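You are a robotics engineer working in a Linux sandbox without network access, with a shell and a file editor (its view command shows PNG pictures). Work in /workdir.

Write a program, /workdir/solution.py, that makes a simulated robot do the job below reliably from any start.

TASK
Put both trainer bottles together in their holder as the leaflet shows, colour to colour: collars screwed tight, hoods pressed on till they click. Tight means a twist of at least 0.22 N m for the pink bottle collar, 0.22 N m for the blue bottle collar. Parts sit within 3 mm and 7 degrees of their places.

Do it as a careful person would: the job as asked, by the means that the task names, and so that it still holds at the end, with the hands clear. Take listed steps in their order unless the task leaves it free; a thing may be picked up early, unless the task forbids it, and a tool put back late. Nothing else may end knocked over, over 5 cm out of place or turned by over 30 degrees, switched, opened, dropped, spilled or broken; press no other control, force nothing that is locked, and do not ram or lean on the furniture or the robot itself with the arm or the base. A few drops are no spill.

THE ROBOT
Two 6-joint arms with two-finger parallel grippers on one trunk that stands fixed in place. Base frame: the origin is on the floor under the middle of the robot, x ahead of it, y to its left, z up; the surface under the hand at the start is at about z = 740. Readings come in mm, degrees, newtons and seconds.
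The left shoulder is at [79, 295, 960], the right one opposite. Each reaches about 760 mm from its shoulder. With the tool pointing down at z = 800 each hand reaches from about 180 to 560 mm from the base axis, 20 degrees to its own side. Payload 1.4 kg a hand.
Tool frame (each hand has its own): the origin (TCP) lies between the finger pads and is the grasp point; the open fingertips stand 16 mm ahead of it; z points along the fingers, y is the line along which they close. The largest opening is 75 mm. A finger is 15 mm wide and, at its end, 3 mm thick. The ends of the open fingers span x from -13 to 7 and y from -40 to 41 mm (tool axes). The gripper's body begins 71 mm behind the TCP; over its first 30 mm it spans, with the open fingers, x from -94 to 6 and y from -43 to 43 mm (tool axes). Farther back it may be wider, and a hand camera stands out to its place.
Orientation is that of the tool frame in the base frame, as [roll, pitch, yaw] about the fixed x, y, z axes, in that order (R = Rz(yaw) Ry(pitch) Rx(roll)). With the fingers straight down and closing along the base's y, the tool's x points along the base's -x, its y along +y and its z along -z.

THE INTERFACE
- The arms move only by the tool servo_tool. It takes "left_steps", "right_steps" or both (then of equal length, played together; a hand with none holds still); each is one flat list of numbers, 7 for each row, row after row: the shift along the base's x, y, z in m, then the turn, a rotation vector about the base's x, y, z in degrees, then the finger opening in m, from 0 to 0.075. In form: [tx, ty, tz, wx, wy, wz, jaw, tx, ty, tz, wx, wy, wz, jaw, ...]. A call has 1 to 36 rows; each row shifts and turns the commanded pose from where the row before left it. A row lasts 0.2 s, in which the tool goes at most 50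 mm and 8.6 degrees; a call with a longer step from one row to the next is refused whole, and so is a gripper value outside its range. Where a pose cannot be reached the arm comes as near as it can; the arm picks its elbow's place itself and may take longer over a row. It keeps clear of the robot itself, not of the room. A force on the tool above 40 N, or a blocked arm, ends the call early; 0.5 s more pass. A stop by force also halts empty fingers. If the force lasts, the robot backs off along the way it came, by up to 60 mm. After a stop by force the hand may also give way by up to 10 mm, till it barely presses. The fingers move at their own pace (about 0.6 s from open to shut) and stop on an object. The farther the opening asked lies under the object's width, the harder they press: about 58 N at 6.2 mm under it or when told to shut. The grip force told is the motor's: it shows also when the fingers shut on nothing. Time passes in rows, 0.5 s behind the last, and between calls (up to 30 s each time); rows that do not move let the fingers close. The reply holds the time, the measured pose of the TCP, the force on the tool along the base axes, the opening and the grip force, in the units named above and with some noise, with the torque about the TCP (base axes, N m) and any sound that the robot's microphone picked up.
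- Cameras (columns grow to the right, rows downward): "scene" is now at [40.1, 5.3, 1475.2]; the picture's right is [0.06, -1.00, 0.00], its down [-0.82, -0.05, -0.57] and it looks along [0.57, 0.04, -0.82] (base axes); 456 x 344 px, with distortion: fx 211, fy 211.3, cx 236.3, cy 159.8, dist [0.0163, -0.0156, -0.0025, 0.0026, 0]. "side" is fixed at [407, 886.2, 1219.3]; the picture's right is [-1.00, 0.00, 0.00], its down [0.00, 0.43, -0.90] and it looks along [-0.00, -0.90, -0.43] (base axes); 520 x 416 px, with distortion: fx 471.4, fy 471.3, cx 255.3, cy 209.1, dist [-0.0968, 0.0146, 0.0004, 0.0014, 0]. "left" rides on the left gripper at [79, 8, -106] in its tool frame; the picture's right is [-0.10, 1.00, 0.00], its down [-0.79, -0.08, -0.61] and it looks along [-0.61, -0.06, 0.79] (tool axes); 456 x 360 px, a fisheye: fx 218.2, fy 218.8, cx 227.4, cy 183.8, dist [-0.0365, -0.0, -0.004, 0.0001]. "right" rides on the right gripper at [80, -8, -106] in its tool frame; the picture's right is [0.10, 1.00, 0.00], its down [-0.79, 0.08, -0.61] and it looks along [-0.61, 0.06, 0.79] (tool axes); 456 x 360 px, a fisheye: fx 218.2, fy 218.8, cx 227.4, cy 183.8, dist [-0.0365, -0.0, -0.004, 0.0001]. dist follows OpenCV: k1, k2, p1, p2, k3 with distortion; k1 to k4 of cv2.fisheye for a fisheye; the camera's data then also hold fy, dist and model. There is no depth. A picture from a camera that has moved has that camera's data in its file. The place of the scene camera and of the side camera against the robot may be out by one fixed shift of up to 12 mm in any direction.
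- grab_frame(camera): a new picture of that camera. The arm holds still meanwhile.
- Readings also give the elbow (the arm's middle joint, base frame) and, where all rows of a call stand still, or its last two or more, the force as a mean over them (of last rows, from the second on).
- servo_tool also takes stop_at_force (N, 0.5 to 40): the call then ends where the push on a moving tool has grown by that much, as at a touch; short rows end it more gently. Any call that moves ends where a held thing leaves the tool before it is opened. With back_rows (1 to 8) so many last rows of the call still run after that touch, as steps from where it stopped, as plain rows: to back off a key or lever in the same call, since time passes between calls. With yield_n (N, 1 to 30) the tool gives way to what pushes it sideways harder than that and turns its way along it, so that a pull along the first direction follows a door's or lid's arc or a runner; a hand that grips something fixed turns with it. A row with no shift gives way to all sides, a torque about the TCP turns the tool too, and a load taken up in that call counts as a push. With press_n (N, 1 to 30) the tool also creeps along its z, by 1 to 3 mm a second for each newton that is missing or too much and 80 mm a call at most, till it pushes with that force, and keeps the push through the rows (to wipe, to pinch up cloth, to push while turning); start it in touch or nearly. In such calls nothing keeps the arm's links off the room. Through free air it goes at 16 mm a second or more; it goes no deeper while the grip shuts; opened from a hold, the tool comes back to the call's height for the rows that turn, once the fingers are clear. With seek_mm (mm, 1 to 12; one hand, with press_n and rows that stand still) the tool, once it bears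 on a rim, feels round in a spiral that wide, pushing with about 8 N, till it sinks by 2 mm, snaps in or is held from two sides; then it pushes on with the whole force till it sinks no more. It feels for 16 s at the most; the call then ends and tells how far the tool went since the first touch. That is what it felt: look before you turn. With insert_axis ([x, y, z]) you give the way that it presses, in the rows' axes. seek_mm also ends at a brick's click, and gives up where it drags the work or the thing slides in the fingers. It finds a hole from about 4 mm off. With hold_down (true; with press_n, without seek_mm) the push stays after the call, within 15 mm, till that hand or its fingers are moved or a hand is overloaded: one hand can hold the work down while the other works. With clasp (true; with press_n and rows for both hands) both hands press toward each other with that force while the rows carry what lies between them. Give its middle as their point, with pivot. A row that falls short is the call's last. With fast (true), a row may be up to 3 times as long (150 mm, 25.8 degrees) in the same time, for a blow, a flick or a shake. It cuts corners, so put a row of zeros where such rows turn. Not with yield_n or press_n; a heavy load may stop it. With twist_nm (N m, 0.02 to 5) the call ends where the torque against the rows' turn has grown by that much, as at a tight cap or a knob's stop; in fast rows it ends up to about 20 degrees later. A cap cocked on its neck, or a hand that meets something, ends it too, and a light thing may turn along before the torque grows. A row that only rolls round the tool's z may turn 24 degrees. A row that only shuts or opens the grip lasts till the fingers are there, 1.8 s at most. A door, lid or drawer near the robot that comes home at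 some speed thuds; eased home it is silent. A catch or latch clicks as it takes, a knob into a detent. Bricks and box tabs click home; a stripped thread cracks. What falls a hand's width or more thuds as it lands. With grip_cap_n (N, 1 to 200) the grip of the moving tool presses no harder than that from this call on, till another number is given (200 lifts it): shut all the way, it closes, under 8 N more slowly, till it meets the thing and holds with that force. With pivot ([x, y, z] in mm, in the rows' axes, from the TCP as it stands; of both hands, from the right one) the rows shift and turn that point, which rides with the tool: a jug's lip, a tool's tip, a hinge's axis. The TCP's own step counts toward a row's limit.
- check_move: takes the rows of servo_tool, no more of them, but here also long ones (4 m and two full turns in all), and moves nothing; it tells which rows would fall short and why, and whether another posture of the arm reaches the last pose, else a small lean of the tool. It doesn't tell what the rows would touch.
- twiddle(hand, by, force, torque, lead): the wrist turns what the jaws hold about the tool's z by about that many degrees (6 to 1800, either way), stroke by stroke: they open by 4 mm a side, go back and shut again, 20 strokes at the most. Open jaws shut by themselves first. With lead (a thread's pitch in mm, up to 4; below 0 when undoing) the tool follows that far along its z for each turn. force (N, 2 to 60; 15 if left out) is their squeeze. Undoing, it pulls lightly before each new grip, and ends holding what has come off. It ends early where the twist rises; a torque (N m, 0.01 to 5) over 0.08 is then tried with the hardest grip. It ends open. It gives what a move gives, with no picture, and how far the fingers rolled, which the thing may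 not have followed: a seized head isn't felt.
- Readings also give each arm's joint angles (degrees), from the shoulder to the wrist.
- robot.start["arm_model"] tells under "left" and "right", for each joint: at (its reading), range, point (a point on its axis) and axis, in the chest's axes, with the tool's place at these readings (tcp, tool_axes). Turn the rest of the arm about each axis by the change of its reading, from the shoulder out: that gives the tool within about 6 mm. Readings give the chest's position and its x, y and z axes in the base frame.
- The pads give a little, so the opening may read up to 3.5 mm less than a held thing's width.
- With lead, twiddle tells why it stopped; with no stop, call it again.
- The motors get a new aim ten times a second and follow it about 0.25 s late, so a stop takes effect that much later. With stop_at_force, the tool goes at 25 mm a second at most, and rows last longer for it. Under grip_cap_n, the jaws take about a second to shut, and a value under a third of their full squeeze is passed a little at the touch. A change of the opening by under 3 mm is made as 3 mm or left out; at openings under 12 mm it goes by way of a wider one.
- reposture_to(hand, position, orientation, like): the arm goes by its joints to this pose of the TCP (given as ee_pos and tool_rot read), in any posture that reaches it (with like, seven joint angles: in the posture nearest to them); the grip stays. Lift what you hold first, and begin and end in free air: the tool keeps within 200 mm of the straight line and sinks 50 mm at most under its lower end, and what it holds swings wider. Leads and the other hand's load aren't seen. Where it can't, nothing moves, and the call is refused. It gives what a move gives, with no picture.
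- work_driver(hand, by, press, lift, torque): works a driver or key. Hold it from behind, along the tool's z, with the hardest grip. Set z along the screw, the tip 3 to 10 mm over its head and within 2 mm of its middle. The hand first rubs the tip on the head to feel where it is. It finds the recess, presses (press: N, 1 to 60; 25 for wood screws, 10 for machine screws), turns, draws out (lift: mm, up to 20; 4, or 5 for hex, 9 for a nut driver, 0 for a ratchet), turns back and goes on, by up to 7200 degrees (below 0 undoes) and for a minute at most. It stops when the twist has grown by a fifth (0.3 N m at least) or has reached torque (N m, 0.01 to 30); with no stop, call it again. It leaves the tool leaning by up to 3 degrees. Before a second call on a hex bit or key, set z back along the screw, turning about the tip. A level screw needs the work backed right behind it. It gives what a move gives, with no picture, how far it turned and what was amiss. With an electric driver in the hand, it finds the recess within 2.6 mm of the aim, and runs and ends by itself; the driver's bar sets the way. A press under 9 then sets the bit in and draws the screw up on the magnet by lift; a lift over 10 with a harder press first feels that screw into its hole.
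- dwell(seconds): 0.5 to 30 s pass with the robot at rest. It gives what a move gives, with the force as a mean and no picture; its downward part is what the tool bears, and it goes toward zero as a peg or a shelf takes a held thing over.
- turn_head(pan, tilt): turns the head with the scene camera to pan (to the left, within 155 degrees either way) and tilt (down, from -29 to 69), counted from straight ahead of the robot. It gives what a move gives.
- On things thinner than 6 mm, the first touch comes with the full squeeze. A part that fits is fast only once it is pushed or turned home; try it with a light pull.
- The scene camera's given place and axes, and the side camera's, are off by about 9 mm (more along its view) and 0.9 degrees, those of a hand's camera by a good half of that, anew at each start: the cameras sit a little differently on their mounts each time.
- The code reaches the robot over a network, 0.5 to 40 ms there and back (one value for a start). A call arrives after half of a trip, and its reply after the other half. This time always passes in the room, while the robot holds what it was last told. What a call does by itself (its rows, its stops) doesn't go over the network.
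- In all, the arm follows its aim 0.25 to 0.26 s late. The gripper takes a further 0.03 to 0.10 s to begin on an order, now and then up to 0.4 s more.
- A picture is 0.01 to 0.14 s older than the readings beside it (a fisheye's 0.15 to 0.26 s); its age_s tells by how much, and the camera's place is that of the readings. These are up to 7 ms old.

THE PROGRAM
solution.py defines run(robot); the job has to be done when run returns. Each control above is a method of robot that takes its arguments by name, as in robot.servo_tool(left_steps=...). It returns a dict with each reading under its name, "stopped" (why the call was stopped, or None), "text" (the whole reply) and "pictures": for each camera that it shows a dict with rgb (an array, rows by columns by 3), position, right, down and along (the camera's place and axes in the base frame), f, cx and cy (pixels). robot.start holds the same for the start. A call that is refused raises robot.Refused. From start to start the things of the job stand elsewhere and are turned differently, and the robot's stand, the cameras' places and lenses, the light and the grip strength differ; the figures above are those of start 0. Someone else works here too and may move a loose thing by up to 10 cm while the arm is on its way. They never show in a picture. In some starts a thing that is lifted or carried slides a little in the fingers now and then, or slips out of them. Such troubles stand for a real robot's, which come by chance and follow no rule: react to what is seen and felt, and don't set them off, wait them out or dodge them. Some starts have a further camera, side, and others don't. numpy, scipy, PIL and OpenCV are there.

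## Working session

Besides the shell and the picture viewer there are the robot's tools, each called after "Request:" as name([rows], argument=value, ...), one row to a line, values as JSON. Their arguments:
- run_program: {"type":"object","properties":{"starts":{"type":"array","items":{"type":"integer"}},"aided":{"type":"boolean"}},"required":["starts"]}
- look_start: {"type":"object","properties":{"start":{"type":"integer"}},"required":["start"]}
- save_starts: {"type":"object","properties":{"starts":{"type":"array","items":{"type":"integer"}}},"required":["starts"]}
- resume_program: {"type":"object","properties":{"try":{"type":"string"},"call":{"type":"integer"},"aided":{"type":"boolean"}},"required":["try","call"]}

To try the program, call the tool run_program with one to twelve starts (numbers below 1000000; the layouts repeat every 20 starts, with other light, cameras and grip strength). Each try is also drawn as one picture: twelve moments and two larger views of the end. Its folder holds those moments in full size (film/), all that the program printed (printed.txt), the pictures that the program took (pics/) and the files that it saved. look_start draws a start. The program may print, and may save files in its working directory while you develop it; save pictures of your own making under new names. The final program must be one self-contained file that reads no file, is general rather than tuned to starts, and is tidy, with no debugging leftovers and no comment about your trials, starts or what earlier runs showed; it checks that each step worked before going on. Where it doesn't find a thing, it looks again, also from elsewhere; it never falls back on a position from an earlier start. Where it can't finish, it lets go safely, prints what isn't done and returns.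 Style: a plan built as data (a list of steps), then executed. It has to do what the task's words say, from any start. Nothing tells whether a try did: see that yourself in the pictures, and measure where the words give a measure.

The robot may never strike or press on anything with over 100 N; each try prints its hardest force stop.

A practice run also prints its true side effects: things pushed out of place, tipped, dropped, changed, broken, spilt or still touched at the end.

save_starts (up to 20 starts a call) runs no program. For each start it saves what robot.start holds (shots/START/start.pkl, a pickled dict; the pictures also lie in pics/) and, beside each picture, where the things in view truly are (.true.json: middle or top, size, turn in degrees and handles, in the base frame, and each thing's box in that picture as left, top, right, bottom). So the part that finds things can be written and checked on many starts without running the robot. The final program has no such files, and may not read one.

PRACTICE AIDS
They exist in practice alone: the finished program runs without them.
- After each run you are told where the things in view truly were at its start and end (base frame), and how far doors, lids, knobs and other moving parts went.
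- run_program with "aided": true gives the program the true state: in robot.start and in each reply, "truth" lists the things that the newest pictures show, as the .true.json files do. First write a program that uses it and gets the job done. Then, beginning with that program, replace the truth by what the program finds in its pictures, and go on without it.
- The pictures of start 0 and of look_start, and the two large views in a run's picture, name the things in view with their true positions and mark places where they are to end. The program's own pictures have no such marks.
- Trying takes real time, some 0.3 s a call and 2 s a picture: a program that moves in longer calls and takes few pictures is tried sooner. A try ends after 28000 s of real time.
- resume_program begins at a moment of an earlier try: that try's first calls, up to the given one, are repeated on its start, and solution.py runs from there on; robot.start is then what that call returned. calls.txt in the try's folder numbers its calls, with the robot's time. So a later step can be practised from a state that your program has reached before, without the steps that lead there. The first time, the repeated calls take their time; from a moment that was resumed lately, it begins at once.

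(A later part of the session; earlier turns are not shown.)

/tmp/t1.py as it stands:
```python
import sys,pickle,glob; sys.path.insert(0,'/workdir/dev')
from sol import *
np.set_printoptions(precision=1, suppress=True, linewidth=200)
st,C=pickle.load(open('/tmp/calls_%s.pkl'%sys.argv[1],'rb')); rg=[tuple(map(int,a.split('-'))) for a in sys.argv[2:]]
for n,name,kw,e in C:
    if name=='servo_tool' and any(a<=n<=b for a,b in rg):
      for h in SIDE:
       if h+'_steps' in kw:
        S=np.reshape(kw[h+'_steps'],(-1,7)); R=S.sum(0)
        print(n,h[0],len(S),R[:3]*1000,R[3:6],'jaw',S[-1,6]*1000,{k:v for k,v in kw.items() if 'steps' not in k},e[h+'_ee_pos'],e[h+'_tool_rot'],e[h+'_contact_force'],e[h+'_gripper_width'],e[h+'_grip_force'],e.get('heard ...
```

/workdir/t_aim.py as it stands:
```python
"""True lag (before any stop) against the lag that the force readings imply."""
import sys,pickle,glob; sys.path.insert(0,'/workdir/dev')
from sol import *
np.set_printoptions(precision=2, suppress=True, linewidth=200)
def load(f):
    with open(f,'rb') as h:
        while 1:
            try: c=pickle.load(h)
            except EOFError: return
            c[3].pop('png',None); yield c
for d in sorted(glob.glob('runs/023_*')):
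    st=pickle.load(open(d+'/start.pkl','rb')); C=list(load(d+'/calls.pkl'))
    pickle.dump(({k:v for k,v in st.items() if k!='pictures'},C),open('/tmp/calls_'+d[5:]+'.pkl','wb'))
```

Request:
run_program(starts=[111,112,113,115,116,117,118,119,120,122,126,129], aided=false)

```text
start 111: the program ran to its end; ended at 1102 s after 825 calls; force stops 0; side effects: none; picture: runs/024_start111/film.png
truly, at the start (base frame, mm): twin bottle holder middle [387.0, -67.0, 754.0], turned 42.0 degrees; pink trainer bottle middle [517.0, 113.0, 796.0], turned 165.0 degrees; pink handle ring middle [454.0, 305.0, 777.0], turned -89.0 degrees; vent straw middle [373.0, 346.0, 793.0], turned -89.0 degrees; wide teat middle [393.0, 231.0, 764.0], turned -89.0 degrees; blue trainer bottle middle [529.0, -233.0, 796.0], turned 167.0 degrees; blue handle ring middle [445.0, -365.0, 777.0], turned -90.0 degrees; vent straw middle [365.0, -408.0, 793.0], turned -90.0 degrees; wide teat middle [382.0, -292.0, 764.0], turned -90.0 degrees; pink bottle collar middle [334.0, 179.0, 756.0], turned -89.0 degrees; pink teat hood middle [330.0, 282.0, 766.0], turned -89.0 degrees; blue bottle collar middle [322.0, -242.0, 756.0], turned -90.0 degrees; blue teat hood middle [320.0, -345.0, 766.0], turned -90.0 degrees; cream bottle tray middle [390.0, -320.0, 773.0], turned -90.0 degrees; white bottle tray middle [400.0, 259.0, 773.0], turned -89.0 degrees; trainer bottle leaflet middle [681.0, -28.0, 873.0], turned -89.0 degrees
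truly, at the end (base frame, mm): twin bottle holder middle [386.0, -65.0, 754.0], turned 41.0 degrees; pink trainer bottle middle [337.0, -107.0, 804.0], turned 128.0 degrees; pink handle ring middle [337.0, -107.0, 812.0], turned -137.0 degrees; vent straw middle [337.0, -108.0, 823.0], turned -166.0 degrees; wide teat middle [337.0, -107.0, 881.0], turned 111.0 degrees; blue trainer bottle middle [434.0, -22.0, 804.0], turned -165.0 degrees; blue handle ring middle [434.0, -22.0, 812.0], turned 41.0 degrees; vent straw middle [434.0, -22.0, 823.0], turned -38.0 degrees; wide teat middle [434.0, -23.0, 881.0], turned -68.0 degrees; pink bottle collar middle [337.0, -107.0, 857.0], turned 35.0 degrees; pink teat hood middle [337.0, -107.0, 886.0], turned -111.0 degrees; blue bottle collar middle [434.0, -22.0, 857.0], turned 96.0 degrees; blue teat hood middle [434.0, -22.0, 886.0], turned 8.0 degrees; cream bottle tray middle [389.0, -320.0, 773.0], turned -90.0 degrees; white bottle tray middle [400.0, 259.0, 773.0], turned -89.0 degrees
fit pink teat: the pink teat is not where it was
wring pink (0.09, 0.05) (0, 0)
wring pink (0.62, 0.52) (1, 0)
wring blue (0.48, 0.48) (1, 0)
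left [] t 1101.9 calls 825

start 112: the program ran to its end; ended at 1055 s after 805 calls; force stops 0; side effects: none; picture: runs/024_start112/film.png
truly, at the start (base frame, mm): twin bottle holder middle [451.0, 78.0, 754.0], turned 160.0 degrees; pink trainer bottle middle [523.0, 278.0, 800.0], turned -96.0 degrees; pink handle ring middle [523.0, 398.0, 777.0], turned -96.0 degrees; vent straw middle [448.0, 450.0, 793.0], turned -96.0 degrees; wide teat middle [452.0, 333.0, 764.0], turned -96.0 degrees; blue trainer bottle middle [510.0, -65.0, 796.0], turned -137.0 degrees; blue handle ring middle [496.0, -296.0, 777.0], turned -99.0 degrees; vent straw middle [410.0, -326.0, 793.0], turned -99.0 degrees; wide teat middle [445.0, -215.0, 764.0], turned -99.0 degrees; pink bottle collar middle [387.0, 289.0, 756.0], turned -96.0 degrees; pink teat hood middle [397.0, 392.0, 766.0], turned -96.0 degrees; blue bottle collar middle [394.0, -156.0, 756.0], turned -99.0 degrees; blue teat hood middle [376.0, -257.0, 766.0], turned -99.0 degrees; cream bottle tray middle [449.0, -243.0, 773.0], turned -99.0 degrees; white bottle tray middle [463.0, 360.0, 773.0], turned -96.0 degrees; trainer bottle leaflet middle [725.0, 60.0, 873.0], turned -88.0 degrees
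truly, at the end (base frame, mm): twin bottle holder middle [450.0, 77.0, 754.0], turned 160.0 degrees; pink trainer bottle middle [512.0, 55.0, 804.0], turned -122.0 degrees; pink handle ring middle [511.0, 55.0, 812.0], turned 160.0 degrees; vent straw middle [512.0, 55.0, 823.0], turned -142.0 degrees; wide teat middle [512.0, 55.0, 881.0], turned -137.0 degrees; blue trainer bottle middle [390.0, 100.0, 804.0], turned -106.0 degrees; blue handle ring middle [390.0, 100.0, 812.0], turned -19.0 degrees; vent straw middle [390.0, 100.0, 823.0], turned -50.0 degrees; wide teat middle [389.0, 100.0, 881.0], turned -67.0 degrees; pink bottle collar middle [512.0, 55.0, 857.0], turned 24.0 degrees; pink teat hood middle [512.0, 55.0, 886.0], turned -136.0 degrees; blue bottle collar middle [390.0, 100.0, 857.0], turned 121.0 degrees; blue teat hood middle [390.0, 100.0, 886.0], turned -57.0 degrees; white bottle tray middle [463.0, 359.0, 773.0], turned -96.0 degrees; cream bottle tray middle [448.0, -244.0, 773.0], turned -99.0 degrees
fit pink collar: the pink collar is not where it was
wring pink (0.55, 0.4) (1, 0)
wring blue (0.41, 0.36) (1, 0)
left [] t 1054.9 calls 805

start 113: the program ran to its end; ended at 1039 s after 759 calls; force stops 0; side effects: none; picture: runs/024_start113/film.png
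truly, at the start (base frame, mm): twin bottle holder middle [350.0, 109.0, 754.0], turned 169.0 degrees; pink trainer bottle middle [427.0, 229.0, 796.0], turned 8.0 degrees; pink handle ring middle [406.0, 470.0, 777.0], turned -83.0 degrees; vent straw middle [321.0, 504.0, 793.0], turned -83.0 degrees; wide teat middle [351.0, 391.0, 764.0], turned -83.0 degrees; blue trainer bottle middle [481.0, -3.0, 796.0], turned 179.0 degrees; blue handle ring middle [391.0, -216.0, 777.0], turned -91.0 degrees; vent straw middle [311.0, -258.0, 793.0], turned -91.0 degrees; wide teat middle [329.0, -142.0, 764.0], turned -91.0 degrees; pink bottle collar middle [297.0, 334.0, 756.0], turned -83.0 degrees; pink teat hood middle [284.0, 436.0, 766.0], turned -83.0 degrees; blue bottle collar middle [270.0, -91.0, 756.0], turned -91.0 degrees; blue teat hood middle [267.0, -194.0, 766.0], turned -91.0 degrees; cream bottle tray middle [337.0, -170.0, 773.0], turned -91.0 degrees; white bottle tray middle [356.0, 419.0, 773.0], turned -83.0 degrees; trainer bottle leaflet middle [626.0, 111.0, 873.0], turned -91.0 degrees
truly, at the end (base frame, mm): twin bottle holder middle [348.0, 103.0, 754.0], turned 171.0 degrees; pink trainer bottle middle [413.0, 93.0, 804.0], turned -3.0 degrees; pink handle ring middle [413.0, 93.0, 812.0], turned 172.0 degrees; vent straw middle [413.0, 93.0, 823.0], turned -142.0 degrees; wide teat middle [413.0, 94.0, 881.0], turned -132.0 degrees; blue trainer bottle middle [285.0, 112.0, 804.0], turned -169.0 degrees; blue handle ring middle [285.0, 113.0, 812.0], turned -9.0 degrees; vent straw middle [285.0, 113.0, 823.0], turned -95.0 degrees; wide teat middle [285.0, 113.0, 881.0], turned -73.0 degrees; pink bottle collar middle [413.0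, 93.0, 857.0], turned 36.0 degrees; pink teat hood middle [413.0, 93.0, 886.0], turned -170.0 degrees; blue bottle collar middle [285.0, 112.0, 857.0], turned 69.0 degrees; blue teat hood middle [285.0, 112.0, 886.0], turned -88.0 degrees; white bottle tray middle [355.0, 419.0, 773.0], turned -83.0 degrees; cream bottle tray middle [337.0, -170.0, 773.0], turned -91.0 degrees
wring pink (0.49, 0.4) (1, 0)
wring blue (0.23, 0.17) (0, 0)
wring blue (0.45, 0.33) (1, 0)
left [] t 1039.3 calls 759

start 115: the program ran to its end; ended at 1006 s after 763 calls; force stops 0; side effects: none; picture: runs/024_start115/film.png
truly, at the start (base frame, mm): twin bottle holder middle [403.0, 0.0, 754.0], turned -176.0 degrees; pink trainer bottle middle [473.0, 211.0, 800.0], turned -88.0 degrees; pink handle ring middle [456.0, 331.0, 777.0], turned -88.0 degrees; vent straw middle [375.0, 372.0, 793.0], turned -88.0 degrees; wide teat middle [395.0, 256.0, 764.0], turned -88.0 degrees; blue trainer bottle middle [456.0, -203.0, 800.0], turned -83.0 degrees; blue handle ring middle [458.0, -324.0, 777.0], turned -83.0 degrees; vent straw middle [384.0, -377.0, 793.0], turned -83.0 degrees; wide teat middle [387.0, -259.0, 764.0], turned -83.0 degrees; pink bottle collar middle [337.0, 205.0, 756.0], turned -88.0 degrees; pink teat hood middle [332.0, 308.0, 766.0], turned -88.0 degrees; blue bottle collar middle [321.0, -217.0, 756.0], turned -83.0 degrees; blue teat hood middle [332.0, -320.0, 766.0], turned -83.0 degrees; cream bottle tray middle [398.0, -286.0, 773.0], turned -83.0 degrees; white bottle tray middle [403.0, 284.0, 773.0], turned -88.0 degrees; trainer bottle leaflet middle [669.0, 0.0, 873.0], turned -93.0 degrees
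truly, at the end (base frame, mm): twin bottle holder middle [403.0, 0.0, 754.0], turned -177.0 degrees; pink trainer bottle middle [468.0, 4.0, 804.0], turned -128.0 degrees; pink handle ring middle [468.0, 4.0, 812.0], turned -176.0 degrees; vent straw middle [468.0, 4.0, 823.0], turned -156.0 degrees; wide teat middle [468.0, 4.0, 881.0], turned -143.0 degrees; blue trainer bottle middle [338.0, -4.0, 804.0], turned -45.0 degrees; blue handle ring middle [337.0, -4.0, 812.0], turned 5.0 degrees; vent straw middle [338.0, -3.0, 823.0], turned -31.0 degrees; wide teat middle [337.0, -3.0, 881.0], turned -44.0 degrees; pink bottle collar middle [468.0, 4.0, 857.0], turned 62.0 degrees; pink teat hood middle [468.0, 4.0, 886.0], turned -174.0 degrees; blue bottle collar middle [338.0, -4.0, 857.0], turned 91.0 degrees; blue teat hood middle [338.0, -4.0, 886.0], turned -30.0 degrees; white bottle tray middle [403.0, 284.0, 773.0], turned -88.0 degrees; cream bottle tray middle [397.0, -286.0, 773.0], turned -83.0 degrees
wring pink (0.45, 0.34) (1, 0)
wring blue (0.45, 0.34) (1, 0)
left [] t 1006.0 calls 763

start 116: the program ran to its end; ended at 1163 s after 912 calls; force stops 0; side effects: none; picture: runs/024_start116/film.png
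truly, at the start (base frame, mm): twin bottle holder middle [484.0, 64.0, 754.0], turned 3.0 degrees; pink trainer bottle middle [583.0, 177.0, 796.0], turned 29.0 degrees; pink handle ring middle [545.0, 385.0, 777.0], turned -90.0 degrees; vent straw middle [465.0, 428.0, 793.0], turned -90.0 degrees; wide teat middle [482.0, 312.0, 764.0], turned -90.0 degrees; blue trainer bottle middle [558.0, -145.0, 800.0], turned -90.0 degrees; blue handle ring middle [545.0, -265.0, 777.0], turned -90.0 degrees; vent straw middle [465.0, -308.0, 793.0], turned -90.0 degrees; wide teat middle [482.0, -192.0, 764.0], turned -90.0 degrees; pink bottle collar middle [422.0, 262.0, 756.0], turned -90.0 degrees; pink teat hood middle [420.0, 365.0, 766.0], turned -90.0 degrees; blue bottle collar middle [422.0, -142.0, 756.0], turned -90.0 degrees; blue teat hood middle [420.0, -245.0, 766.0], turned -90.0 degrees; white bottle tray middle [490.0, 340.0, 773.0], turned -90.0 degrees; cream bottle tray middle [490.0, -220.0, 773.0], turned -90.0 degrees; trainer bottle leaflet middle [761.0, 82.0, 873.0], turned -95.0 degrees
truly, at the end (base frame, mm): twin bottle holder middle [484.0, 65.0, 754.0], turned 4.0 degrees; pink trainer bottle middle [420.0, 61.0, 804.0], turned 6.0 degrees; pink handle ring middle [420.0, 61.0, 812.0], turned -176.0 degrees; vent straw middle [420.0, 62.0, 823.0], turned -143.0 degrees; wide teat middle [420.0, 62.0, 881.0], turned -131.0 degrees; blue trainer bottle middle [549.0, 69.0, 804.0], turned -65.0 degrees; blue handle ring middle [550.0, 69.0, 812.0], turned 6.0 degrees; vent straw middle [549.0, 69.0, 823.0], turned -54.0 degrees; wide teat middle [549.0, 69.0, 881.0], turned -78.0 degrees; pink bottle collar middle [420.0, 61.0, 857.0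], turned 113.0 degrees; pink teat hood middle [420.0, 61.0, 886.0], turned -138.0 degrees; blue bottle collar middle [549.0, 69.0, 857.0], turned 85.0 degrees; blue teat hood middle [549.0, 69.0, 886.0], turned -63.0 degrees; white bottle tray middle [490.0, 340.0, 773.0], turned -90.0 degrees; cream bottle tray middle [490.0, -220.0, 773.0], turned -90.0 degrees
wring pink (0.47, 0.34) (1, 0)
wring blue (0.46, 0.34) (1, 0)
left [] t 1163.0 calls 912

start 117: the program ran to its end; ended at 1090 s after 788 calls; force stops 0; side effects: none; picture: runs/024_start117/film.png
truly, at the start (base frame, mm): twin bottle holder middle [327.0, -21.0, 754.0], turned -41.0 degrees; pink trainer bottle middle [420.0, 218.0, 800.0], turned -86.0 degrees; pink handle ring middle [398.0, 337.0, 777.0], turned -86.0 degrees; vent straw middle [315.0, 374.0, 793.0], turned -86.0 degrees; wide teat middle [341.0, 259.0, 764.0], turned -86.0 degrees; blue trainer bottle middle [421.0, -213.0, 800.0], turned -90.0 degrees; blue handle ring middle [408.0, -333.0, 777.0], turned -90.0 degrees; vent straw middle [329.0, -377.0, 793.0], turned -90.0 degrees; wide teat middle [345.0, -260.0, 764.0], turned -90.0 degrees; pink bottle collar middle [285.0, 205.0, 756.0], turned -86.0 degrees; pink teat hood middle [275.0, 307.0, 766.0], turned -86.0 degrees; blue bottle collar middle [285.0, -211.0, 756.0], turned -90.0 degrees; blue teat hood middle [283.0, -314.0, 766.0], turned -90.0 degrees; cream bottle tray middle [353.0, -288.0, 773.0], turned -90.0 degrees; white bottle tray middle [346.0, 288.0, 773.0], turned -86.0 degrees; trainer bottle leaflet middle [629.0, -10.0, 873.0], turned -79.0 degrees
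truly, at the end (base frame, mm): twin bottle holder middle [317.0, -37.0, 754.0], turned -47.0 degrees; pink trainer bottle middle [272.0, 11.0, 804.0], turned -135.0 degrees; pink handle ring middle [272.0, 11.0, 812.0], turned 133.0 degrees; vent straw middle [272.0, 11.0, 823.0], turned -167.0 degrees; wide teat middle [272.0, 10.0, 881.0], turned -137.0 degrees; blue trainer bottle middle [361.0, -84.0, 804.0], turned -72.0 degrees; blue handle ring middle [360.0, -84.0, 812.0], turned -46.0 degrees; vent straw middle [361.0, -84.0, 823.0], turned -47.0 degrees; wide teat middle [360.0, -85.0, 881.0], turned -80.0 degrees; pink bottle collar middle [272.0, 11.0, 857.0], turned 63.0 degrees; pink teat hood middle [272.0, 11.0, 886.0], turned 152.0 degrees; blue bottle collar middle [361.0, -84.0, 857.0], turned 101.0 degrees; blue teat hood middle [361.0, -84.0, 886.0], turned 38.0 degrees; white bottle tray middle [346.0, 288.0, 773.0], turned -86.0 degrees; cream bottle tray middle [353.0, -288.0, 773.0], turned -90.0 degrees
fit pink collar: the pink collar is not where it was
wring pink (0.43, 0.4) (1, 0)
wring blue (0.12, 0.03) (0, 0)
wring blue (0.38, 0.42) (1, 0)
left [] t 1089.9 calls 788

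start 118: the program ran to its end; ended at 1137 s after 881 calls; force stops 0; side effects: none; picture: runs/024_start118/film.png
truly, at the start (base frame, mm): twin bottle holder middle [479.0, -63.0, 754.0], turned 97.0 degrees; pink trainer bottle middle [552.0, 166.0, 800.0], turned -94.0 degrees; pink handle ring middle [547.0, 286.0, 777.0], turned -94.0 degrees; vent straw middle [470.0, 334.0, 793.0], turned -94.0 degrees; wide teat middle [479.0, 218.0, 764.0], turned -94.0 degrees; blue trainer bottle middle [608.0, -152.0, 796.0], turned -59.0 degrees; blue handle ring middle [566.0, -376.0, 777.0], turned -88.0 degrees; vent straw middle [488.0, -422.0, 793.0], turned -88.0 degrees; wide teat middle [500.0, -306.0, 764.0], turned -88.0 degrees; pink bottle collar middle [416.0, 172.0, 756.0], turned -94.0 degrees; pink teat hood middle [421.0, 275.0, 766.0], turned -94.0 degrees; blue bottle collar middle [438.0, -258.0, 756.0], turned -88.0 degrees; blue teat hood middle [440.0, -361.0, 766.0], turned -88.0 degrees; white bottle tray middle [489.0, 245.0, 773.0], turned -94.0 degrees; cream bottle tray middle [509.0, -333.0, 773.0], turned -88.0 degrees
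truly, at the end (base frame, mm): twin bottle holder middle [475.0, -63.0, 754.0], turned 97.0 degrees; pink trainer bottle middle [483.0, -128.0, 804.0], turned -119.0 degrees; pink handle ring middle [483.0, -128.0, 812.0], turned -83.0 degrees; vent straw middle [483.0, -128.0, 823.0], turned -141.0 degrees; wide teat middle [483.0, -129.0, 881.0], turned -135.0 degrees; blue trainer bottle middle [467.0, 2.0, 804.0], turned -32.0 degrees; blue handle ring middle [467.0, 1.0, 812.0], turned -82.0 degrees; vent straw middle [467.0, 2.0, 823.0], turned -34.0 degrees; wide teat middle [467.0, 1.0, 881.0], turned -53.0 degrees; pink bottle collar middle [483.0, -128.0, 857.0], turned 78.0 degrees; pink teat hood middle [483.0, -128.0, 886.0], turned -134.0 degrees; blue bottle collar middle [467.0, 2.0, 857.0], turned 95.0 degrees; blue teat hood middle [467.0, 2.0, 886.0], turned -39.0 degrees; cream bottle tray middle [509.0, -334.0, 773.0], turned -88.0 degrees; white bottle tray middle [489.0, 245.0, 773.0], turned -94.0 degrees
wring pink (0.47, 0.35) (1, 0)
wring blue (0.5, 0.41) (1, 0)
left [] t 1137.0 calls 881

start 119: the program ran to its end; ended at 1047 s after 773 calls; force stops 0; side effects: none; picture: runs/024_start119/film.png
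truly, at the start (base frame, mm): twin bottle holder middle [313.0, 71.0, 754.0], turned -55.0 degrees; pink trainer bottle middle [411.0, 300.0, 800.0], turned -85.0 degrees; pink handle ring middle [388.0, 418.0, 777.0], turned -85.0 degrees; vent straw middle [305.0, 455.0, 793.0], turned -85.0 degrees; wide teat middle [331.0, 340.0, 764.0], turned -85.0 degrees; blue trainer bottle middle [417.0, -136.0, 800.0], turned -87.0 degrees; blue handle ring middle [411.0, -257.0, 777.0], turned -87.0 degrees; vent straw middle [333.0, -304.0, 793.0], turned -87.0 degrees; wide teat middle [344.0, -187.0, 764.0], turned -87.0 degrees; pink bottle collar middle [275.0, 286.0, 756.0], turned -85.0 degrees; pink teat hood middle [265.0, 388.0, 766.0], turned -85.0 degrees; blue bottle collar middle [281.0, -141.0, 756.0], turned -87.0 degrees; blue teat hood middle [285.0, -244.0, 766.0], turned -87.0 degrees; white bottle tray middle [337.0, 369.0, 773.0], turned -85.0 degrees; cream bottle tray middle [353.0, -215.0, 773.0], turned -87.0 degrees; trainer bottle leaflet middle [616.0, 33.0, 873.0], turned -98.0 degrees
truly, at the end (base frame, mm): twin bottle holder middle [312.0, 70.0, 754.0], turned -56.0 degrees; pink trainer bottle middle [275.0, 123.0, 804.0], turned 50.0 degrees; pink handle ring middle [275.0, 123.0, 812.0], turned -56.0 degrees; vent straw middle [275.0, 123.0, 823.0], turned 24.0 degrees; wide teat middle [275.0, 124.0, 881.0], turned 30.0 degrees; blue trainer bottle middle [348.0, 16.0, 804.0], turned -59.0 degrees; blue handle ring middle [349.0, 16.0, 812.0], turned -55.0 degrees; vent straw middle [348.0, 16.0, 823.0], turned -41.0 degrees; wide teat middle [348.0, 16.0, 881.0], turned -68.0 degrees; pink bottle collar middle [275.0,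 123.0, 857.0], turned 160.0 degrees; pink teat hood middle [275.0, 123.0, 886.0], turned 172.0 degrees; blue bottle collar middle [348.0, 16.0, 857.0], turned 77.0 degrees; blue teat hood middle [348.0, 16.0, 886.0], turned -104.0 degrees; white bottle tray middle [337.0, 369.0, 773.0], turned -85.0 degrees; cream bottle tray middle [353.0, -215.0, 773.0], turned -87.0 degrees
fit blue bottle: the blue bottle is not where it was
wring pink (0.48, 0.44) (1, 0)
wring blue (0.51, 0.5) (1, 0)
left [] t 1046.8 calls 773

start 120: the program ran to its end; ended at 1021 s after 778 calls; force stops 0; side effects: none; picture: runs/024_start120/film.png
truly, at the start (base frame, mm): twin bottle holder middle [481.0, 70.0, 754.0], turned -82.0 degrees; pink trainer bottle middle [599.0, 171.0, 796.0], turned 59.0 degrees; pink handle ring middle [561.0, 400.0, 777.0], turned -89.0 degrees; vent straw middle [480.0, 441.0, 793.0], turned -89.0 degrees; wide teat middle [500.0, 325.0, 764.0], turned -89.0 degrees; blue trainer bottle middle [556.0, -162.0, 800.0], turned -85.0 degrees; blue handle ring middle [553.0, -283.0, 777.0], turned -85.0 degrees; vent straw middle [477.0, -332.0, 793.0], turned -85.0 degrees; wide teat middle [485.0, -215.0, 764.0], turned -85.0 degrees; pink bottle collar middle [441.0, 274.0, 756.0], turned -89.0 degrees; pink teat hood middle [437.0, 377.0, 766.0], turned -89.0 degrees; blue bottle collar middle [421.0, -170.0, 756.0], turned -85.0 degrees; blue teat hood middle [427.0, -273.0, 766.0], turned -85.0 degrees; cream bottle tray middle [495.0, -242.0, 773.0], turned -85.0 degrees; white bottle tray middle [507.0, 354.0, 773.0], turned -89.0 degrees; tap lever middle [488.0, -405.0, 608.0], turned -90.0 degrees
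truly, at the end (base frame, mm): twin bottle holder middle [478.0, 64.0, 754.0], turned -81.0 degrees; pink trainer bottle middle [469.0, 128.0, 804.0], turned -136.0 degrees; pink handle ring middle [469.0, 128.0, 812.0], turned 98.0 degrees; vent straw middle [469.0, 128.0, 823.0], turned 48.0 degrees; wide teat middle [469.0, 128.0, 881.0], turned 56.0 degrees; blue trainer bottle middle [488.0, 0.0, 804.0], turned 121.0 degrees; blue handle ring middle [488.0, 0.0, 812.0], turned 100.0 degrees; vent straw middle [488.0, 0.0, 823.0], turned 126.0 degrees; wide teat middle [488.0, 0.0, 881.0], turned 103.0 degrees; pink bottle collar middle [469.0, 128.0, 857.0], turned -137.0 degrees; pink teat hood middle [469.0, 128.0, 886.0], turned -122.0 degrees; blue bottle collar middle [488.0, 0.0, 857.0], turned -73.0 degrees; blue teat hood middle [488.0, 0.0, 886.0], turned -44.0 degrees; white bottle tray middle [507.0, 353.0, 773.0], turned -89.0 degrees; cream bottle tray middle [494.0, -243.0, 773.0], turned -85.0 degrees; tap lever middle [488.0, -405.0, 608.0], turned -90.0 degrees
wring pink (0.41, 0.38) (1, 0)
fit blue collar: the blue collar is not where it was
wring blue (0.45, 0.39) (1, 0)
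left [] t 1020.7 calls 778

start 122: the program ran to its end; ended at 1195 s after 923 calls; force stops 0; side effects: none; picture: runs/024_start122/film.png
truly, at the start (base frame, mm): twin bottle holder middle [534.0, 7.0, 754.0], turned 102.0 degrees; pink trainer bottle middle [644.0, 238.0, 796.0], turned -167.0 degrees; pink handle ring middle [545.0, 335.0, 777.0], turned -90.0 degrees; vent straw middle [465.0, 378.0, 793.0], turned -90.0 degrees; wide teat middle [482.0, 262.0, 764.0], turned -90.0 degrees; blue trainer bottle middle [566.0, -202.0, 800.0], turned -93.0 degrees; blue handle ring middle [547.0, -321.0, 777.0], turned -93.0 degrees; vent straw middle [465.0, -360.0, 793.0], turned -93.0 degrees; wide teat middle [488.0, -245.0, 764.0], turned -93.0 degrees; pink bottle collar middle [422.0, 212.0, 756.0], turned -90.0 degrees; pink teat hood middle [420.0, 315.0, 766.0], turned -90.0 degrees; blue bottle collar middle [431.0, -192.0, 756.0], turned -93.0 degrees; blue teat hood middle [423.0, -294.0, 766.0], turned -93.0 degrees; white bottle tray middle [490.0, 290.0, 773.0], turned -90.0 degrees; cream bottle tray middle [494.0, -273.0, 773.0], turned -93.0 degrees
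truly, at the end (base frame, mm): twin bottle holder middle [528.0, 5.0, 754.0], turned 102.0 degrees; pink trainer bottle middle [542.0, -58.0, 804.0], turned 154.0 degrees; pink handle ring middle [542.0, -59.0, 812.0], turned -76.0 degrees; vent straw middle [542.0, -58.0, 823.0], turned -145.0 degrees; wide teat middle [543.0, -58.0, 881.0], turned -117.0 degrees; blue trainer bottle middle [514.0, 68.0, 804.0], turned -63.0 degrees; blue handle ring middle [514.0, 68.0, 812.0], turned -78.0 degrees; vent straw middle [514.0, 68.0, 823.0], turned -41.0 degrees; wide teat middle [513.0, 68.0, 881.0], turned -74.0 degrees; pink bottle collar middle [542.0, -58.0, 857.0], turned 71.0 degrees; pink teat hood middle [542.0, -58.0, 886.0], turned -128.0 degrees; blue bottle collar middle [514.0, 68.0, 857.0], turned 93.0 degrees; blue teat hood middle [514.0, 68.0, 886.0], turned -45.0 degrees; white bottle tray middle [490.0, 290.0, 773.0], turned -90.0 degrees; cream bottle tray middle [494.0, -273.0, 773.0], turned -93.0 degrees
tighten pink collar: the fingers did not get the pink bottle
wring pink (0.44, 0.32) (1, 0)
wring blue (0.52, 0.36) (1, 0)
left [] t 1194.6 calls 923

start 126: the program ran to its end; ended at 1042 s after 825 calls; force stops 0; side effects: none; picture: runs/024_start126/film.png
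truly, at the start (base frame, mm): twin bottle holder middle [431.0, 52.0, 754.0], turned -174.0 degrees; pink trainer bottle middle [502.0, 166.0, 796.0], turned -120.0 degrees; pink handle ring middle [507.0, 361.0, 777.0], turned -96.0 degrees; vent straw middle [431.0, 411.0, 793.0], turned -96.0 degrees; wide teat middle [437.0, 294.0, 764.0], turned -96.0 degrees; blue trainer bottle middle [570.0, -49.0, 796.0], turned 9.0 degrees; blue handle ring middle [512.0, -275.0, 777.0], turned -83.0 degrees; vent straw middle [437.0, -328.0, 793.0], turned -83.0 degrees; wide teat middle [440.0, -211.0, 764.0], turned -83.0 degrees; pink bottle collar middle [373.0, 250.0, 756.0], turned -96.0 degrees; pink teat hood middle [381.0, 353.0, 766.0], turned -96.0 degrees; blue bottle collar middle [374.0, -169.0, 756.0], turned -83.0 degrees; blue teat hood middle [385.0, -271.0, 766.0], turned -83.0 degrees; cream bottle tray middle [451.0, -238.0, 773.0], turned -83.0 degrees; white bottle tray middle [448.0, 321.0, 773.0], turned -96.0 degrees
truly, at the end (base frame, mm): twin bottle holder middle [431.0, 52.0, 754.0], turned -174.0 degrees; pink trainer bottle middle [496.0, 58.0, 804.0], turned 59.0 degrees; pink handle ring middle [496.0, 57.0, 812.0], turned 7.0 degrees; vent straw middle [496.0, 58.0, 823.0], turned 32.0 degrees; wide teat middle [496.0, 57.0, 881.0], turned 47.0 degrees; blue trainer bottle middle [367.0, 45.0, 804.0], turned 24.0 degrees; blue handle ring middle [368.0, 44.0, 812.0], turned 6.0 degrees; vent straw middle [368.0, 45.0, 823.0], turned -45.0 degrees; wide teat middle [367.0, 44.0, 881.0], turned -61.0 degrees; pink bottle collar middle [496.0, 58.0, 857.0], turned -96.0 degrees; pink teat hood middle [496.0, 58.0, 886.0], turned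 -131.0 degrees; blue bottle collar middle [367.0, 45.0, 857.0], turned 106.0 degrees; blue teat hood middle [367.0, 45.0, 886.0], turned -40.0 degrees; white bottle tray middle [448.0, 321.0, 773.0], turned -95.0 degrees; cream bottle tray middle [452.0, -237.0, 773.0], turned -83.0 degrees
fit blue teat: the blue teat has left the hand
wring pink (0.49, 0.42) (1, 0)
wring blue (0.45, 0.37) (1, 0)
left [] t 1042.0 calls 825

start 129: the program ran to its end; ended at 1038 s after 793 calls; force stops 0; side effects: none; picture: runs/024_start129/film.png
truly, at the start (base frame, mm): twin bottle holder middle [488.0, 124.0, 754.0], turned 38.0 degrees; pink trainer bottle middle [568.0, 323.0, 800.0], turned -88.0 degrees; pink handle ring middle [550.0, 442.0, 777.0], turned -88.0 degrees; vent straw middle [469.0, 482.0, 793.0], turned -88.0 degrees; wide teat middle [490.0, 367.0, 764.0], turned -88.0 degrees; blue trainer bottle middle [557.0, -121.0, 800.0], turned -90.0 degrees; blue handle ring middle [545.0, -241.0, 777.0], turned -90.0 degrees; vent straw middle [465.0, -285.0, 793.0], turned -90.0 degrees; wide teat middle [481.0, -168.0, 764.0], turned -90.0 degrees; pink bottle collar middle [433.0, 314.0, 756.0], turned -88.0 degrees; pink teat hood middle [426.0, 417.0, 766.0], turned -88.0 degrees; blue bottle collar middle [421.0, -119.0, 756.0], turned -90.0 degrees; blue teat hood middle [420.0, -222.0, 766.0], turned -90.0 degrees; cream bottle tray middle [490.0, -196.0, 773.0], turned -90.0 degrees; white bottle tray middle [497.0, 395.0, 773.0], turned -88.0 degrees
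truly, at the end (base frame, mm): twin bottle holder middle [489.0, 124.0, 754.0], turned 38.0 degrees; pink trainer bottle middle [437.0, 84.0, 804.0], turned -118.0 degrees; pink handle ring middle [437.0, 83.0, 812.0], turned -143.0 degrees; vent straw middle [437.0, 84.0, 823.0], turned -150.0 degrees; wide teat middle [437.0, 83.0, 881.0], turned -142.0 degrees; blue trainer bottle middle [540.0, 164.0, 804.0], turned -69.0 degrees; blue handle ring middle [540.0, 164.0, 812.0], turned 40.0 degrees; vent straw middle [539.0, 164.0, 823.0], turned -24.0 degrees; wide teat middle [539.0, 164.0, 881.0], turned -58.0 degrees; pink bottle collar middle [437.0, 84.0, 857.0], turned 27.0 degrees; pink teat hood middle [437.0, 84.0, 886.0], turned -137.0 degrees; blue bottle collar middle [540.0, 164.0, 857.0], turned 106.0 degrees; blue teat hood middle [540.0, 164.0, 886.0], turned -70.0 degrees; white bottle tray middle [497.0, 395.0, 773.0], turned -88.0 degrees; cream bottle tray middle [489.0, -197.0, 773.0], turned -90.0 degrees
wring pink (0.44, 0.35) (1, 0)
wring blue (0.53, 0.46) (1, 0)
left [] t 1037.6 calls 793
```

```bash
cd /workdir; ls runs | grep 024; cmp <(cat src/[a-z]_*.py) <(cat /tmp/src_024/[a-z]_*.py) && echo same; grep -n "FAIL" runs/024_*/out.txt | cut -c1-150; grep -B34 -A2 "FAIL tighten" runs/024_start122/out.txt | cut -c1-190; echo; grep -B14 -A3 "FAIL" runs/024_start126/out.txt | cut -c1-220
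```

```text
024_start111
024_start112
024_start113
024_start115
024_start116
024_start117
024_start118
024_start119
024_start120
024_start122
024_start126
024_start129
same
runs/024_start111/out.txt:144:  FAIL fit pink teat the pink teat is not where it was 
runs/024_start112/out.txt:195:  FAIL fit pink collar the pink collar is not where it was 
runs/024_start117/out.txt:188:  FAIL fit pink collar the pink collar is not where it was 
runs/024_start119/out.txt:42:  FAIL fit blue bottle the blue bottle is not where it was 
runs/024_start120/out.txt:293:  FAIL fit blue collar the blue collar is not where it was 
runs/024_start122/out.txt:296:  FAIL tighten pink collar the fingers did not get the pink bottle 
runs/024_start126/out.txt:200:  FAIL fit blue teat the blue teat has left the hand 
   fingers right 68.5 None n378 z 866.7 lag [-0.5 -2.2 -1.7] [ 0.1 -0.2 -0.2] F [-3.8, -3.0, -1.1] T [0.01, 0.0, 0.02] w 68.5 g 0.1
  handles 88.8
  look 382 r pwe8 pbo9 pri9 pte7 pco9 bwe10 bbo8 bri10 bte7 
   fingers right 0 60 n384 z 866.8 lag [ 0.1 -0.9 -1.4] [0.1 0.2 0.1] F [2.3, -0.7, 2.7] T [-0.08, 0.13, 0.06] w 50.6 g 52.3
   twisted n388 z 858.7 lag [-23.7   2.5 -29.7] [2.2 9.3 1.4] F [2.0, 2.0, 16.5] T [-0.13, -0.05, 0.04] w 50.4 g 50.8
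   fingers right 68.5 None n391 z 862.2 lag [ 2.1 -1.3  1.7] [ 0.3 -0.2 -0. ] F [1.2, 2.1, 0.4] T [-0.03, 0.01, 0.01] w 68.4 g 0.1
  handles 87.0
  look 395 r pwe8 pbo9 pri9 pte7 pco9 bwe9 bbo8 bri8 bte6 
   fingers right 0 60 n397 z 864.7 lag [ 1.  -1.7 -0.9] [0.2 0.4 0.1] F [2.4, -0.2, 1.1] T [-0.08, 0.01, 0.01] w 50.7 g 52.3
   twisted n401 z 856.3 lag [-21.3   1.8 -27.2] [1.9 8.  0.9] F [-1.0, -1.1, 16.2] T [-0.14, -0.05, 0.01] w 50.6 g 51.3
   fingers right 68.5 None n404 z 863.8 lag [ 1.4 -2.5 -1.2] [ 0. -0. -0.] F [1.0, 0.9, 1.0] T [-0.02, 0.01, 0.02] w 68.6 g 0.0
  handles 83.4
  look 408 r pwe7 pbo9 pri9 pte8 pco9 bwe9 bbo7 bri7 bte5 
   fingers right 0 60 n410 z 864.7 lag [ 0.2 -1.5 -1.4] [0.  0.4 0.3] F [3.0, 1.0, 2.3] T [-0.1, 0.02, -0.05] w 50.6 g 51.6
   twisted n414 z 855.7 lag [-25.5   1.2 -31.3] [2.1 9.6 1.1] F [-0.5, -1.3, 19.0] T [-0.09, 0.09, 0.11] w 50.6 g 51.5
   fingers right 68.5 None n417 z 863.4 lag [ 1.2 -0.3 -1.2] [0.2 0.2 0.1] F [1.0, 0.2, 0.3] T [-0.04, 0.0, 0.0] w 68.6 g 0.1
  handles 37.3
  look 421 r pwe7 pbo9 pri9 pte7 pco9 bwe10 bri10 bte6 
   fingers right 0 60 n423 z 864.3 lag [ 1.5 -1.2 -2. ] [0.1 0.2 0.2] F [1.2, -0.1, 1.7] T [0.02, 0.03, -0.04] w 50.6 g 52.3
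   twisted n427 z 854.8 lag [-23.7   1.9 -29.6] [2.  9.  1.4] F [-1.7, -1.1, 17.9] T [-0.05, -0.09, 0.02] w 50.6 g 51.8
   fingers right 68.5 None n430 z 862.3 lag [ 1.8 -0.8 -0.2] [ 0.3 -0.1 -0.1] F [2.0, 2.7, -0.2] T [0.03, 0.01, 0.02] w 68.6 g 0.1
  handles 86.4
#### state screw_down_pink_collar call 432 t=519.7
===== tighten pink collar call 432 t=519.7 cpu=79
  handles 86.5
  look 439 r pwe7 pbo7 pri9 pte9 pco9 bwe8 bbo8 bri5 bst0 bte9 
  look 441 r pwe7 pbo5 pri9 pte7 pco9 bwe8 bbo7 bri8 bst0 bte10 
  look 443 r pwe6 pbo3 pri9 pte9 pco9 pho10 bwe8 bbo8 bri7 bst0 bte10 
  look 447 l pwe9 pbo9 pri9 pte7 pco6 bbo6 bri8 bte9 
  look 449 l pwe10 pbo9 pri9 pte9 pco9 bbo7 bri10 bte8 
  look 451 l pwe10 pbo9 pri8 pte9 pco7 bbo8 bri8 bst4 bte5 
   fingers left 0 60 n455 z 862.9 lag [ 5.5 -2.5  4.9] [ 0.3 -1.4 -1. ] F [0.0, -0.4, 1.0] T [0.0, 0.04, 0.0] w 49.8 g 51.8
   fingers right 0 16 n458 z 998.5 lag [ 2.2 -1.2 -1.3] [-0.1 -0.1  0.3] F [-0.6, -0.5, -0.5] T [0.01, 0.01, -0.02] w 0.0 g 0.1
   fingers right 70 None n459 z 998.5 lag [ 2.2 -1.4 -1.3] [-0.1 -0.1  0.2] F [0.0, -0.5, 0.5] T [0.01, 0.01, -0.04] w 69.5 g 0.0
  FAIL tighten pink collar the fingers did not get the pink bottle 
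#### state fail_tighten_pink_collar_459 call 459 t=566.3
  RECOVER 459

  look 260 l pwe9 pbo8 pri7 pst5 pte7 bwe10 bbo8 bri10 bst10 bte8 bco10 bho10  | held teat 0.74 in [19.7 -0.3 37.1] lean 0.4 off [-0.6  0.2  2. ]
  look 261 r pwe9 pbo9 pri9 pst1 pte9 pco0 bwe10 bbo9 bri9 bst7  | held teat 0.94 in [20.2 -0.2 36.3] lean 1.2 off [-1.2  0.5  2.3]
   fingers left 28 None n262 z 905.1 lag [ 1.7 -0.7  0.4] [-0.  -0.2  0.1] F [0.0, 0.2, 0.5] T [0.03, 0.0, -0.01] w 27.9 g 0.0
  look 264 l pwe8 pbo8 pri8 pst0 pte7 bri10 bst10 bte8 bco9 bho10 
  look 265 r pwe9 pbo8 pri9 pst0 pte9 pco0 bwe10 bbo9 bri9 bst8 
#### state fit_pink_teat call 265 t=278.5
===== fit blue teat call 265 t=278.5 cpu=53
  look 267 r pwe9 pbo9 pri9 pst0 pte5 bwe9 bri5 bte7 bco9 bho5 
  look 269 r pwe8 pbo9 pri9 pst0 pte9 bwe9 bri6 bte8 bco9 bho8 
  look 271 r pwe9 pbo9 pri10 pst0 pte8 bwe9 bri6 bte9 bco9 bho6 
   fingers right 16 200 n272 z 787.9 lag [-0.6  4.1 -1.1] [ 0.2 -0.5  1.6] F [-0.6, 0.4, 0.8] T [-0.01, 0.02, -0.02] w 15.9 g 0.0
   fingers right 8 None n273 z 787.9 lag [-0.6  4.2 -1.1] [ 0.2 -0.5  1.7] F [0.1, 0.3, 2.7] T [-0.03, 0.05, -0.02] w 9.0 g 6.6
   STOP 274 stopped in row 5 (right hand): the held thing left the tool; the commanded pose is now the measured one
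   TEXT 274 ['stopped in row 5 (right hand): the held thing left the tool; the commanded pose is now the measured one']
  FAIL fit blue teat the blue teat has left the hand 
#### state fail_fit_blue_teat_274 call 274 t=291.7
  RECOVER 274
   fingers right 75.0 None n275 z 841.9 lag [0.1 0.2 0.2] [0. 0. 0.] F [-0.2, -0.8, 0.5] T [-0.02, 0.0, 0.0] w 75.0 g 0.1
```

View /workdir/runs/024_start117/film.png

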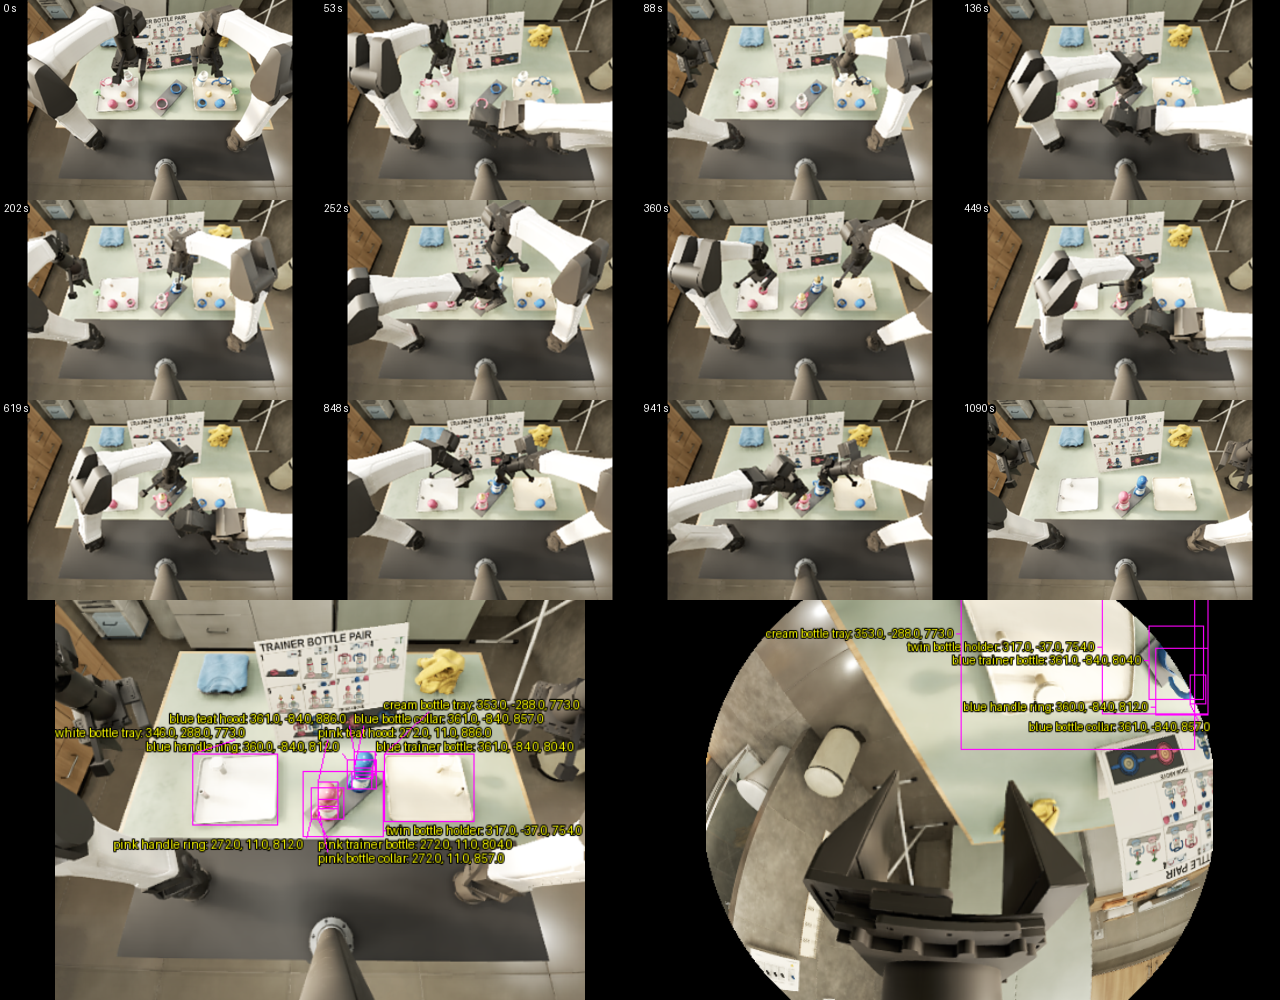

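```bash
cd /workdir; sed -i "s#runs/023_\*#runs/024_*#" t_aim.py; python3 t_aim.py; python3 /tmp/t1.py 024_start122 432-458 | cut -c1-200; cat > t_hd3.py <<'E'
"""The wells' estimated places at the end of each step."""
import sys,pickle,glob,numpy as np
np.set_printoptions(precision=0, suppress=True)
S=sorted(((pickle.load(open(f,'rb')),f) for f in glob.glob('runs/%s/state_*.pkl'%sys.argv[1])),key=lambda a:a[0]['n'])
for d,f in S: print(d['n'],f.split('state_')[1][:-4],*(d['world']['parts'][c,'well'][0][1][:2] for c in('pink','blue')))
E
python3 t_hd3.py 024_start117
```

```text
435 r 4 [-0.7 -0.2 42.5] [0.1 0.  0.1] jaw 68.5 {} [533.7, -42.9, 904.1] [176.9, 53.9, 136.4] [-1.6, -1.2, -0.4] 68.6 0.1  
436 r 17 [-192.  -386.6   94.4] [20.2 29.1 12.5] jaw 68.5 {} [342.3, -431.2, 1000.7] [-179.8, 19.4, 154.7] [1.2, -0.7, 0.7] 68.6 0.0  
437 l 19 [ 194.4 -486.3  -85.5] [ -1.9 -40.6 -51.4] jaw 68.5 {} [532.1, -52.1, 908.9] [-175.5, 62.0, 158.9] [1.0, -0.8, 0.7] 68.8 0.1  
438 r 17 [ 200.2  326.4 -152.9] [ 76.2  42.5 -30.6] jaw 68.5 {} [542.9, -105.2, 849.4] [168.5, -57.0, 106.2] [0.2, -0.8, 0.4] 68.6 0.1  
440 r 3 [ -2.3  22.3 -15.6] [ 0.4  0.4 -0. ] jaw 68.5 {} [542.4, -82.9, 832.8] [169.0, -57.4, 106.0] [-4.8, 0.8, 1.4] 68.6 0.1  
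442 r 4 [ -3.1  20.9 -12.1] [ 0.2  0.1 -0.1] jaw 68.5 {'stop_at_force': 10} [538.6, -60.8, 821.4] [169.4, -57.7, 105.7] [1.5, 0.3, 0.8] 68.6 0.1  
444 r 5 [  4.4 -42.6  26.5] [-0.3 -0.3 -0.2] jaw 68.5 {} [541.2, -101.3, 845.4] [170.0, -57.6, 104.3] [-0.2, -0.1, -0.9] 68.6 0.1  
445 r 17 [-199.2 -327.   154.2] [-77.1 -42.4  30.2] jaw 68.5 {} [343.7, -430.3, 1001.2] [179.6, 19.9, 154.6] [2.7, -0.3, 0.9] 68.6 0.2  
446 l 4 [0.6 0.2 0.3] [-0.  -0.1  0. ] jaw 68.5 {} [533.2, -50.8, 908.2] [-174.9, 62.1, 159.8] [-2.0, 0.3, 0.3] 68.8 0.1  
448 l 2 [  4.9  -1.8 -17.9] [ 0.2 -1.3 -0.8] jaw 68.5 {} [537.2, -54.5, 891.2] [-176.5, 63.4, 157.7] [-2.8, 2.6, 1.3] 68.8 0.1  
450 l 4 [ -0.5   0.7 -23.5] [ 0.   0.2 -0.1] jaw 68.5 {'stop_at_force': 10} [536.0, -52.5, 868.7] [-176.5, 63.3, 157.8] [-0.2, 0.5, 1.8] 68.8 0.1  
452 l 2 [ 0.  -1.  -0.4] [ 0.   0.1 -0.2] jaw 68.5 {'stop_at_force': 10} [536.8, -53.6, 868.0] [-176.3, 63.3, 157.7] [-2.4, 1.9, 1.0] 68.8 0.0  
453 l 2 [0.  0.1 0.3] [0.1 0.  0.1] jaw 68.5 {'stop_at_force': 10} [536.9, -53.5, 868.3] [-176.3, 63.3, 157.8] [-0.5, -0.6, 0.7] 68.8 0.1  
454 l 2 [ 0. -0. -0.] [ 0.1  0.  -0. ] jaw 68.5 {'stop_at_force': 10} [536.9, -53.5, 868.3] [-176.3, 63.3, 157.8] [0.4, -0.4, 0.0] 68.8 0.0  
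455 l 3 [0. 0. 0.] [0. 0. 0.] jaw 0.0 {'grip_cap_n': 60} [537.3, -53.7, 868.2] [-176.4, 63.1, 157.6] [0.0, -0.4, 1.0] 49.8 51.8  
456 l 6 [-55.9  40.2 -79.1] [12.6 15.8 -0.6] jaw 0.0 {} [528.6, -51.1, 853.3] [-177.2, 61.3, 156.7] [1.3, -0.4, 19.3] 49.8 52.0  
457 l 4 [-9.2  6.9 -9.2] [ 1.8  2.4 -0.1] jaw 0.0 {} [529.5, -50.2, 850.6] [-177.3, 60.9, 156.9] [1.2, -0.6, 20.6] 49.8 52.2  
458 r 3 [0. 0. 0.] [0. 0. 0.] jaw 0.0 {'grip_cap_n': 16} [341.1, -430.9, 1001.0] [179.9, 19.9, 154.7] [-0.6, -0.5, -0.5] 0.0 0.1  
18 survey [267.  20.] [366. -66.]
52 fit_pink_bottle [270.  19.] [368. -67.]
84 fit_blue_bottle [269.  19.] [367. -68.]
114 fit_pink_ring [269.  19.] [368. -67.]
145 fit_blue_ring [268.  18.] [367. -68.]
176 fit_pink_straw [268.  19.] [367. -68.]
208 fit_blue_straw [269.  19.] [367. -67.]
237 fit_pink_teat [269.  19.] [367. -68.]
265 fit_blue_teat [269.  19.] [367. -68.]
268 fail_fit_pink_collar_268 [269.  19.] [367. -68.]
323 fit_pink_collar [269.  18.] [367. -68.]
409 screw_down_pink_collar [269.  20.] [367. -67.]
454 tighten_pink_collar [269.  20.] [367. -68.]
471 align_pink_ring [266.  16.] [365. -68.]
509 fit_blue_collar [266.  17.] [365. -68.]
604 screw_down_blue_collar [265.  17.] [364. -68.]
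670 tighten_blue_collar [264.  13.] [360. -74.]
687 align_blue_ring [263.   8.] [355. -82.]
724 fit_pink_hood [262.   8.] [351. -88.]
763 fit_blue_hood [263.   7.] [351. -89.]
768 check_pink_hood [263.   7.] [351. -89.]
785 check_blue_hood [263.   8.] [351. -89.]
```

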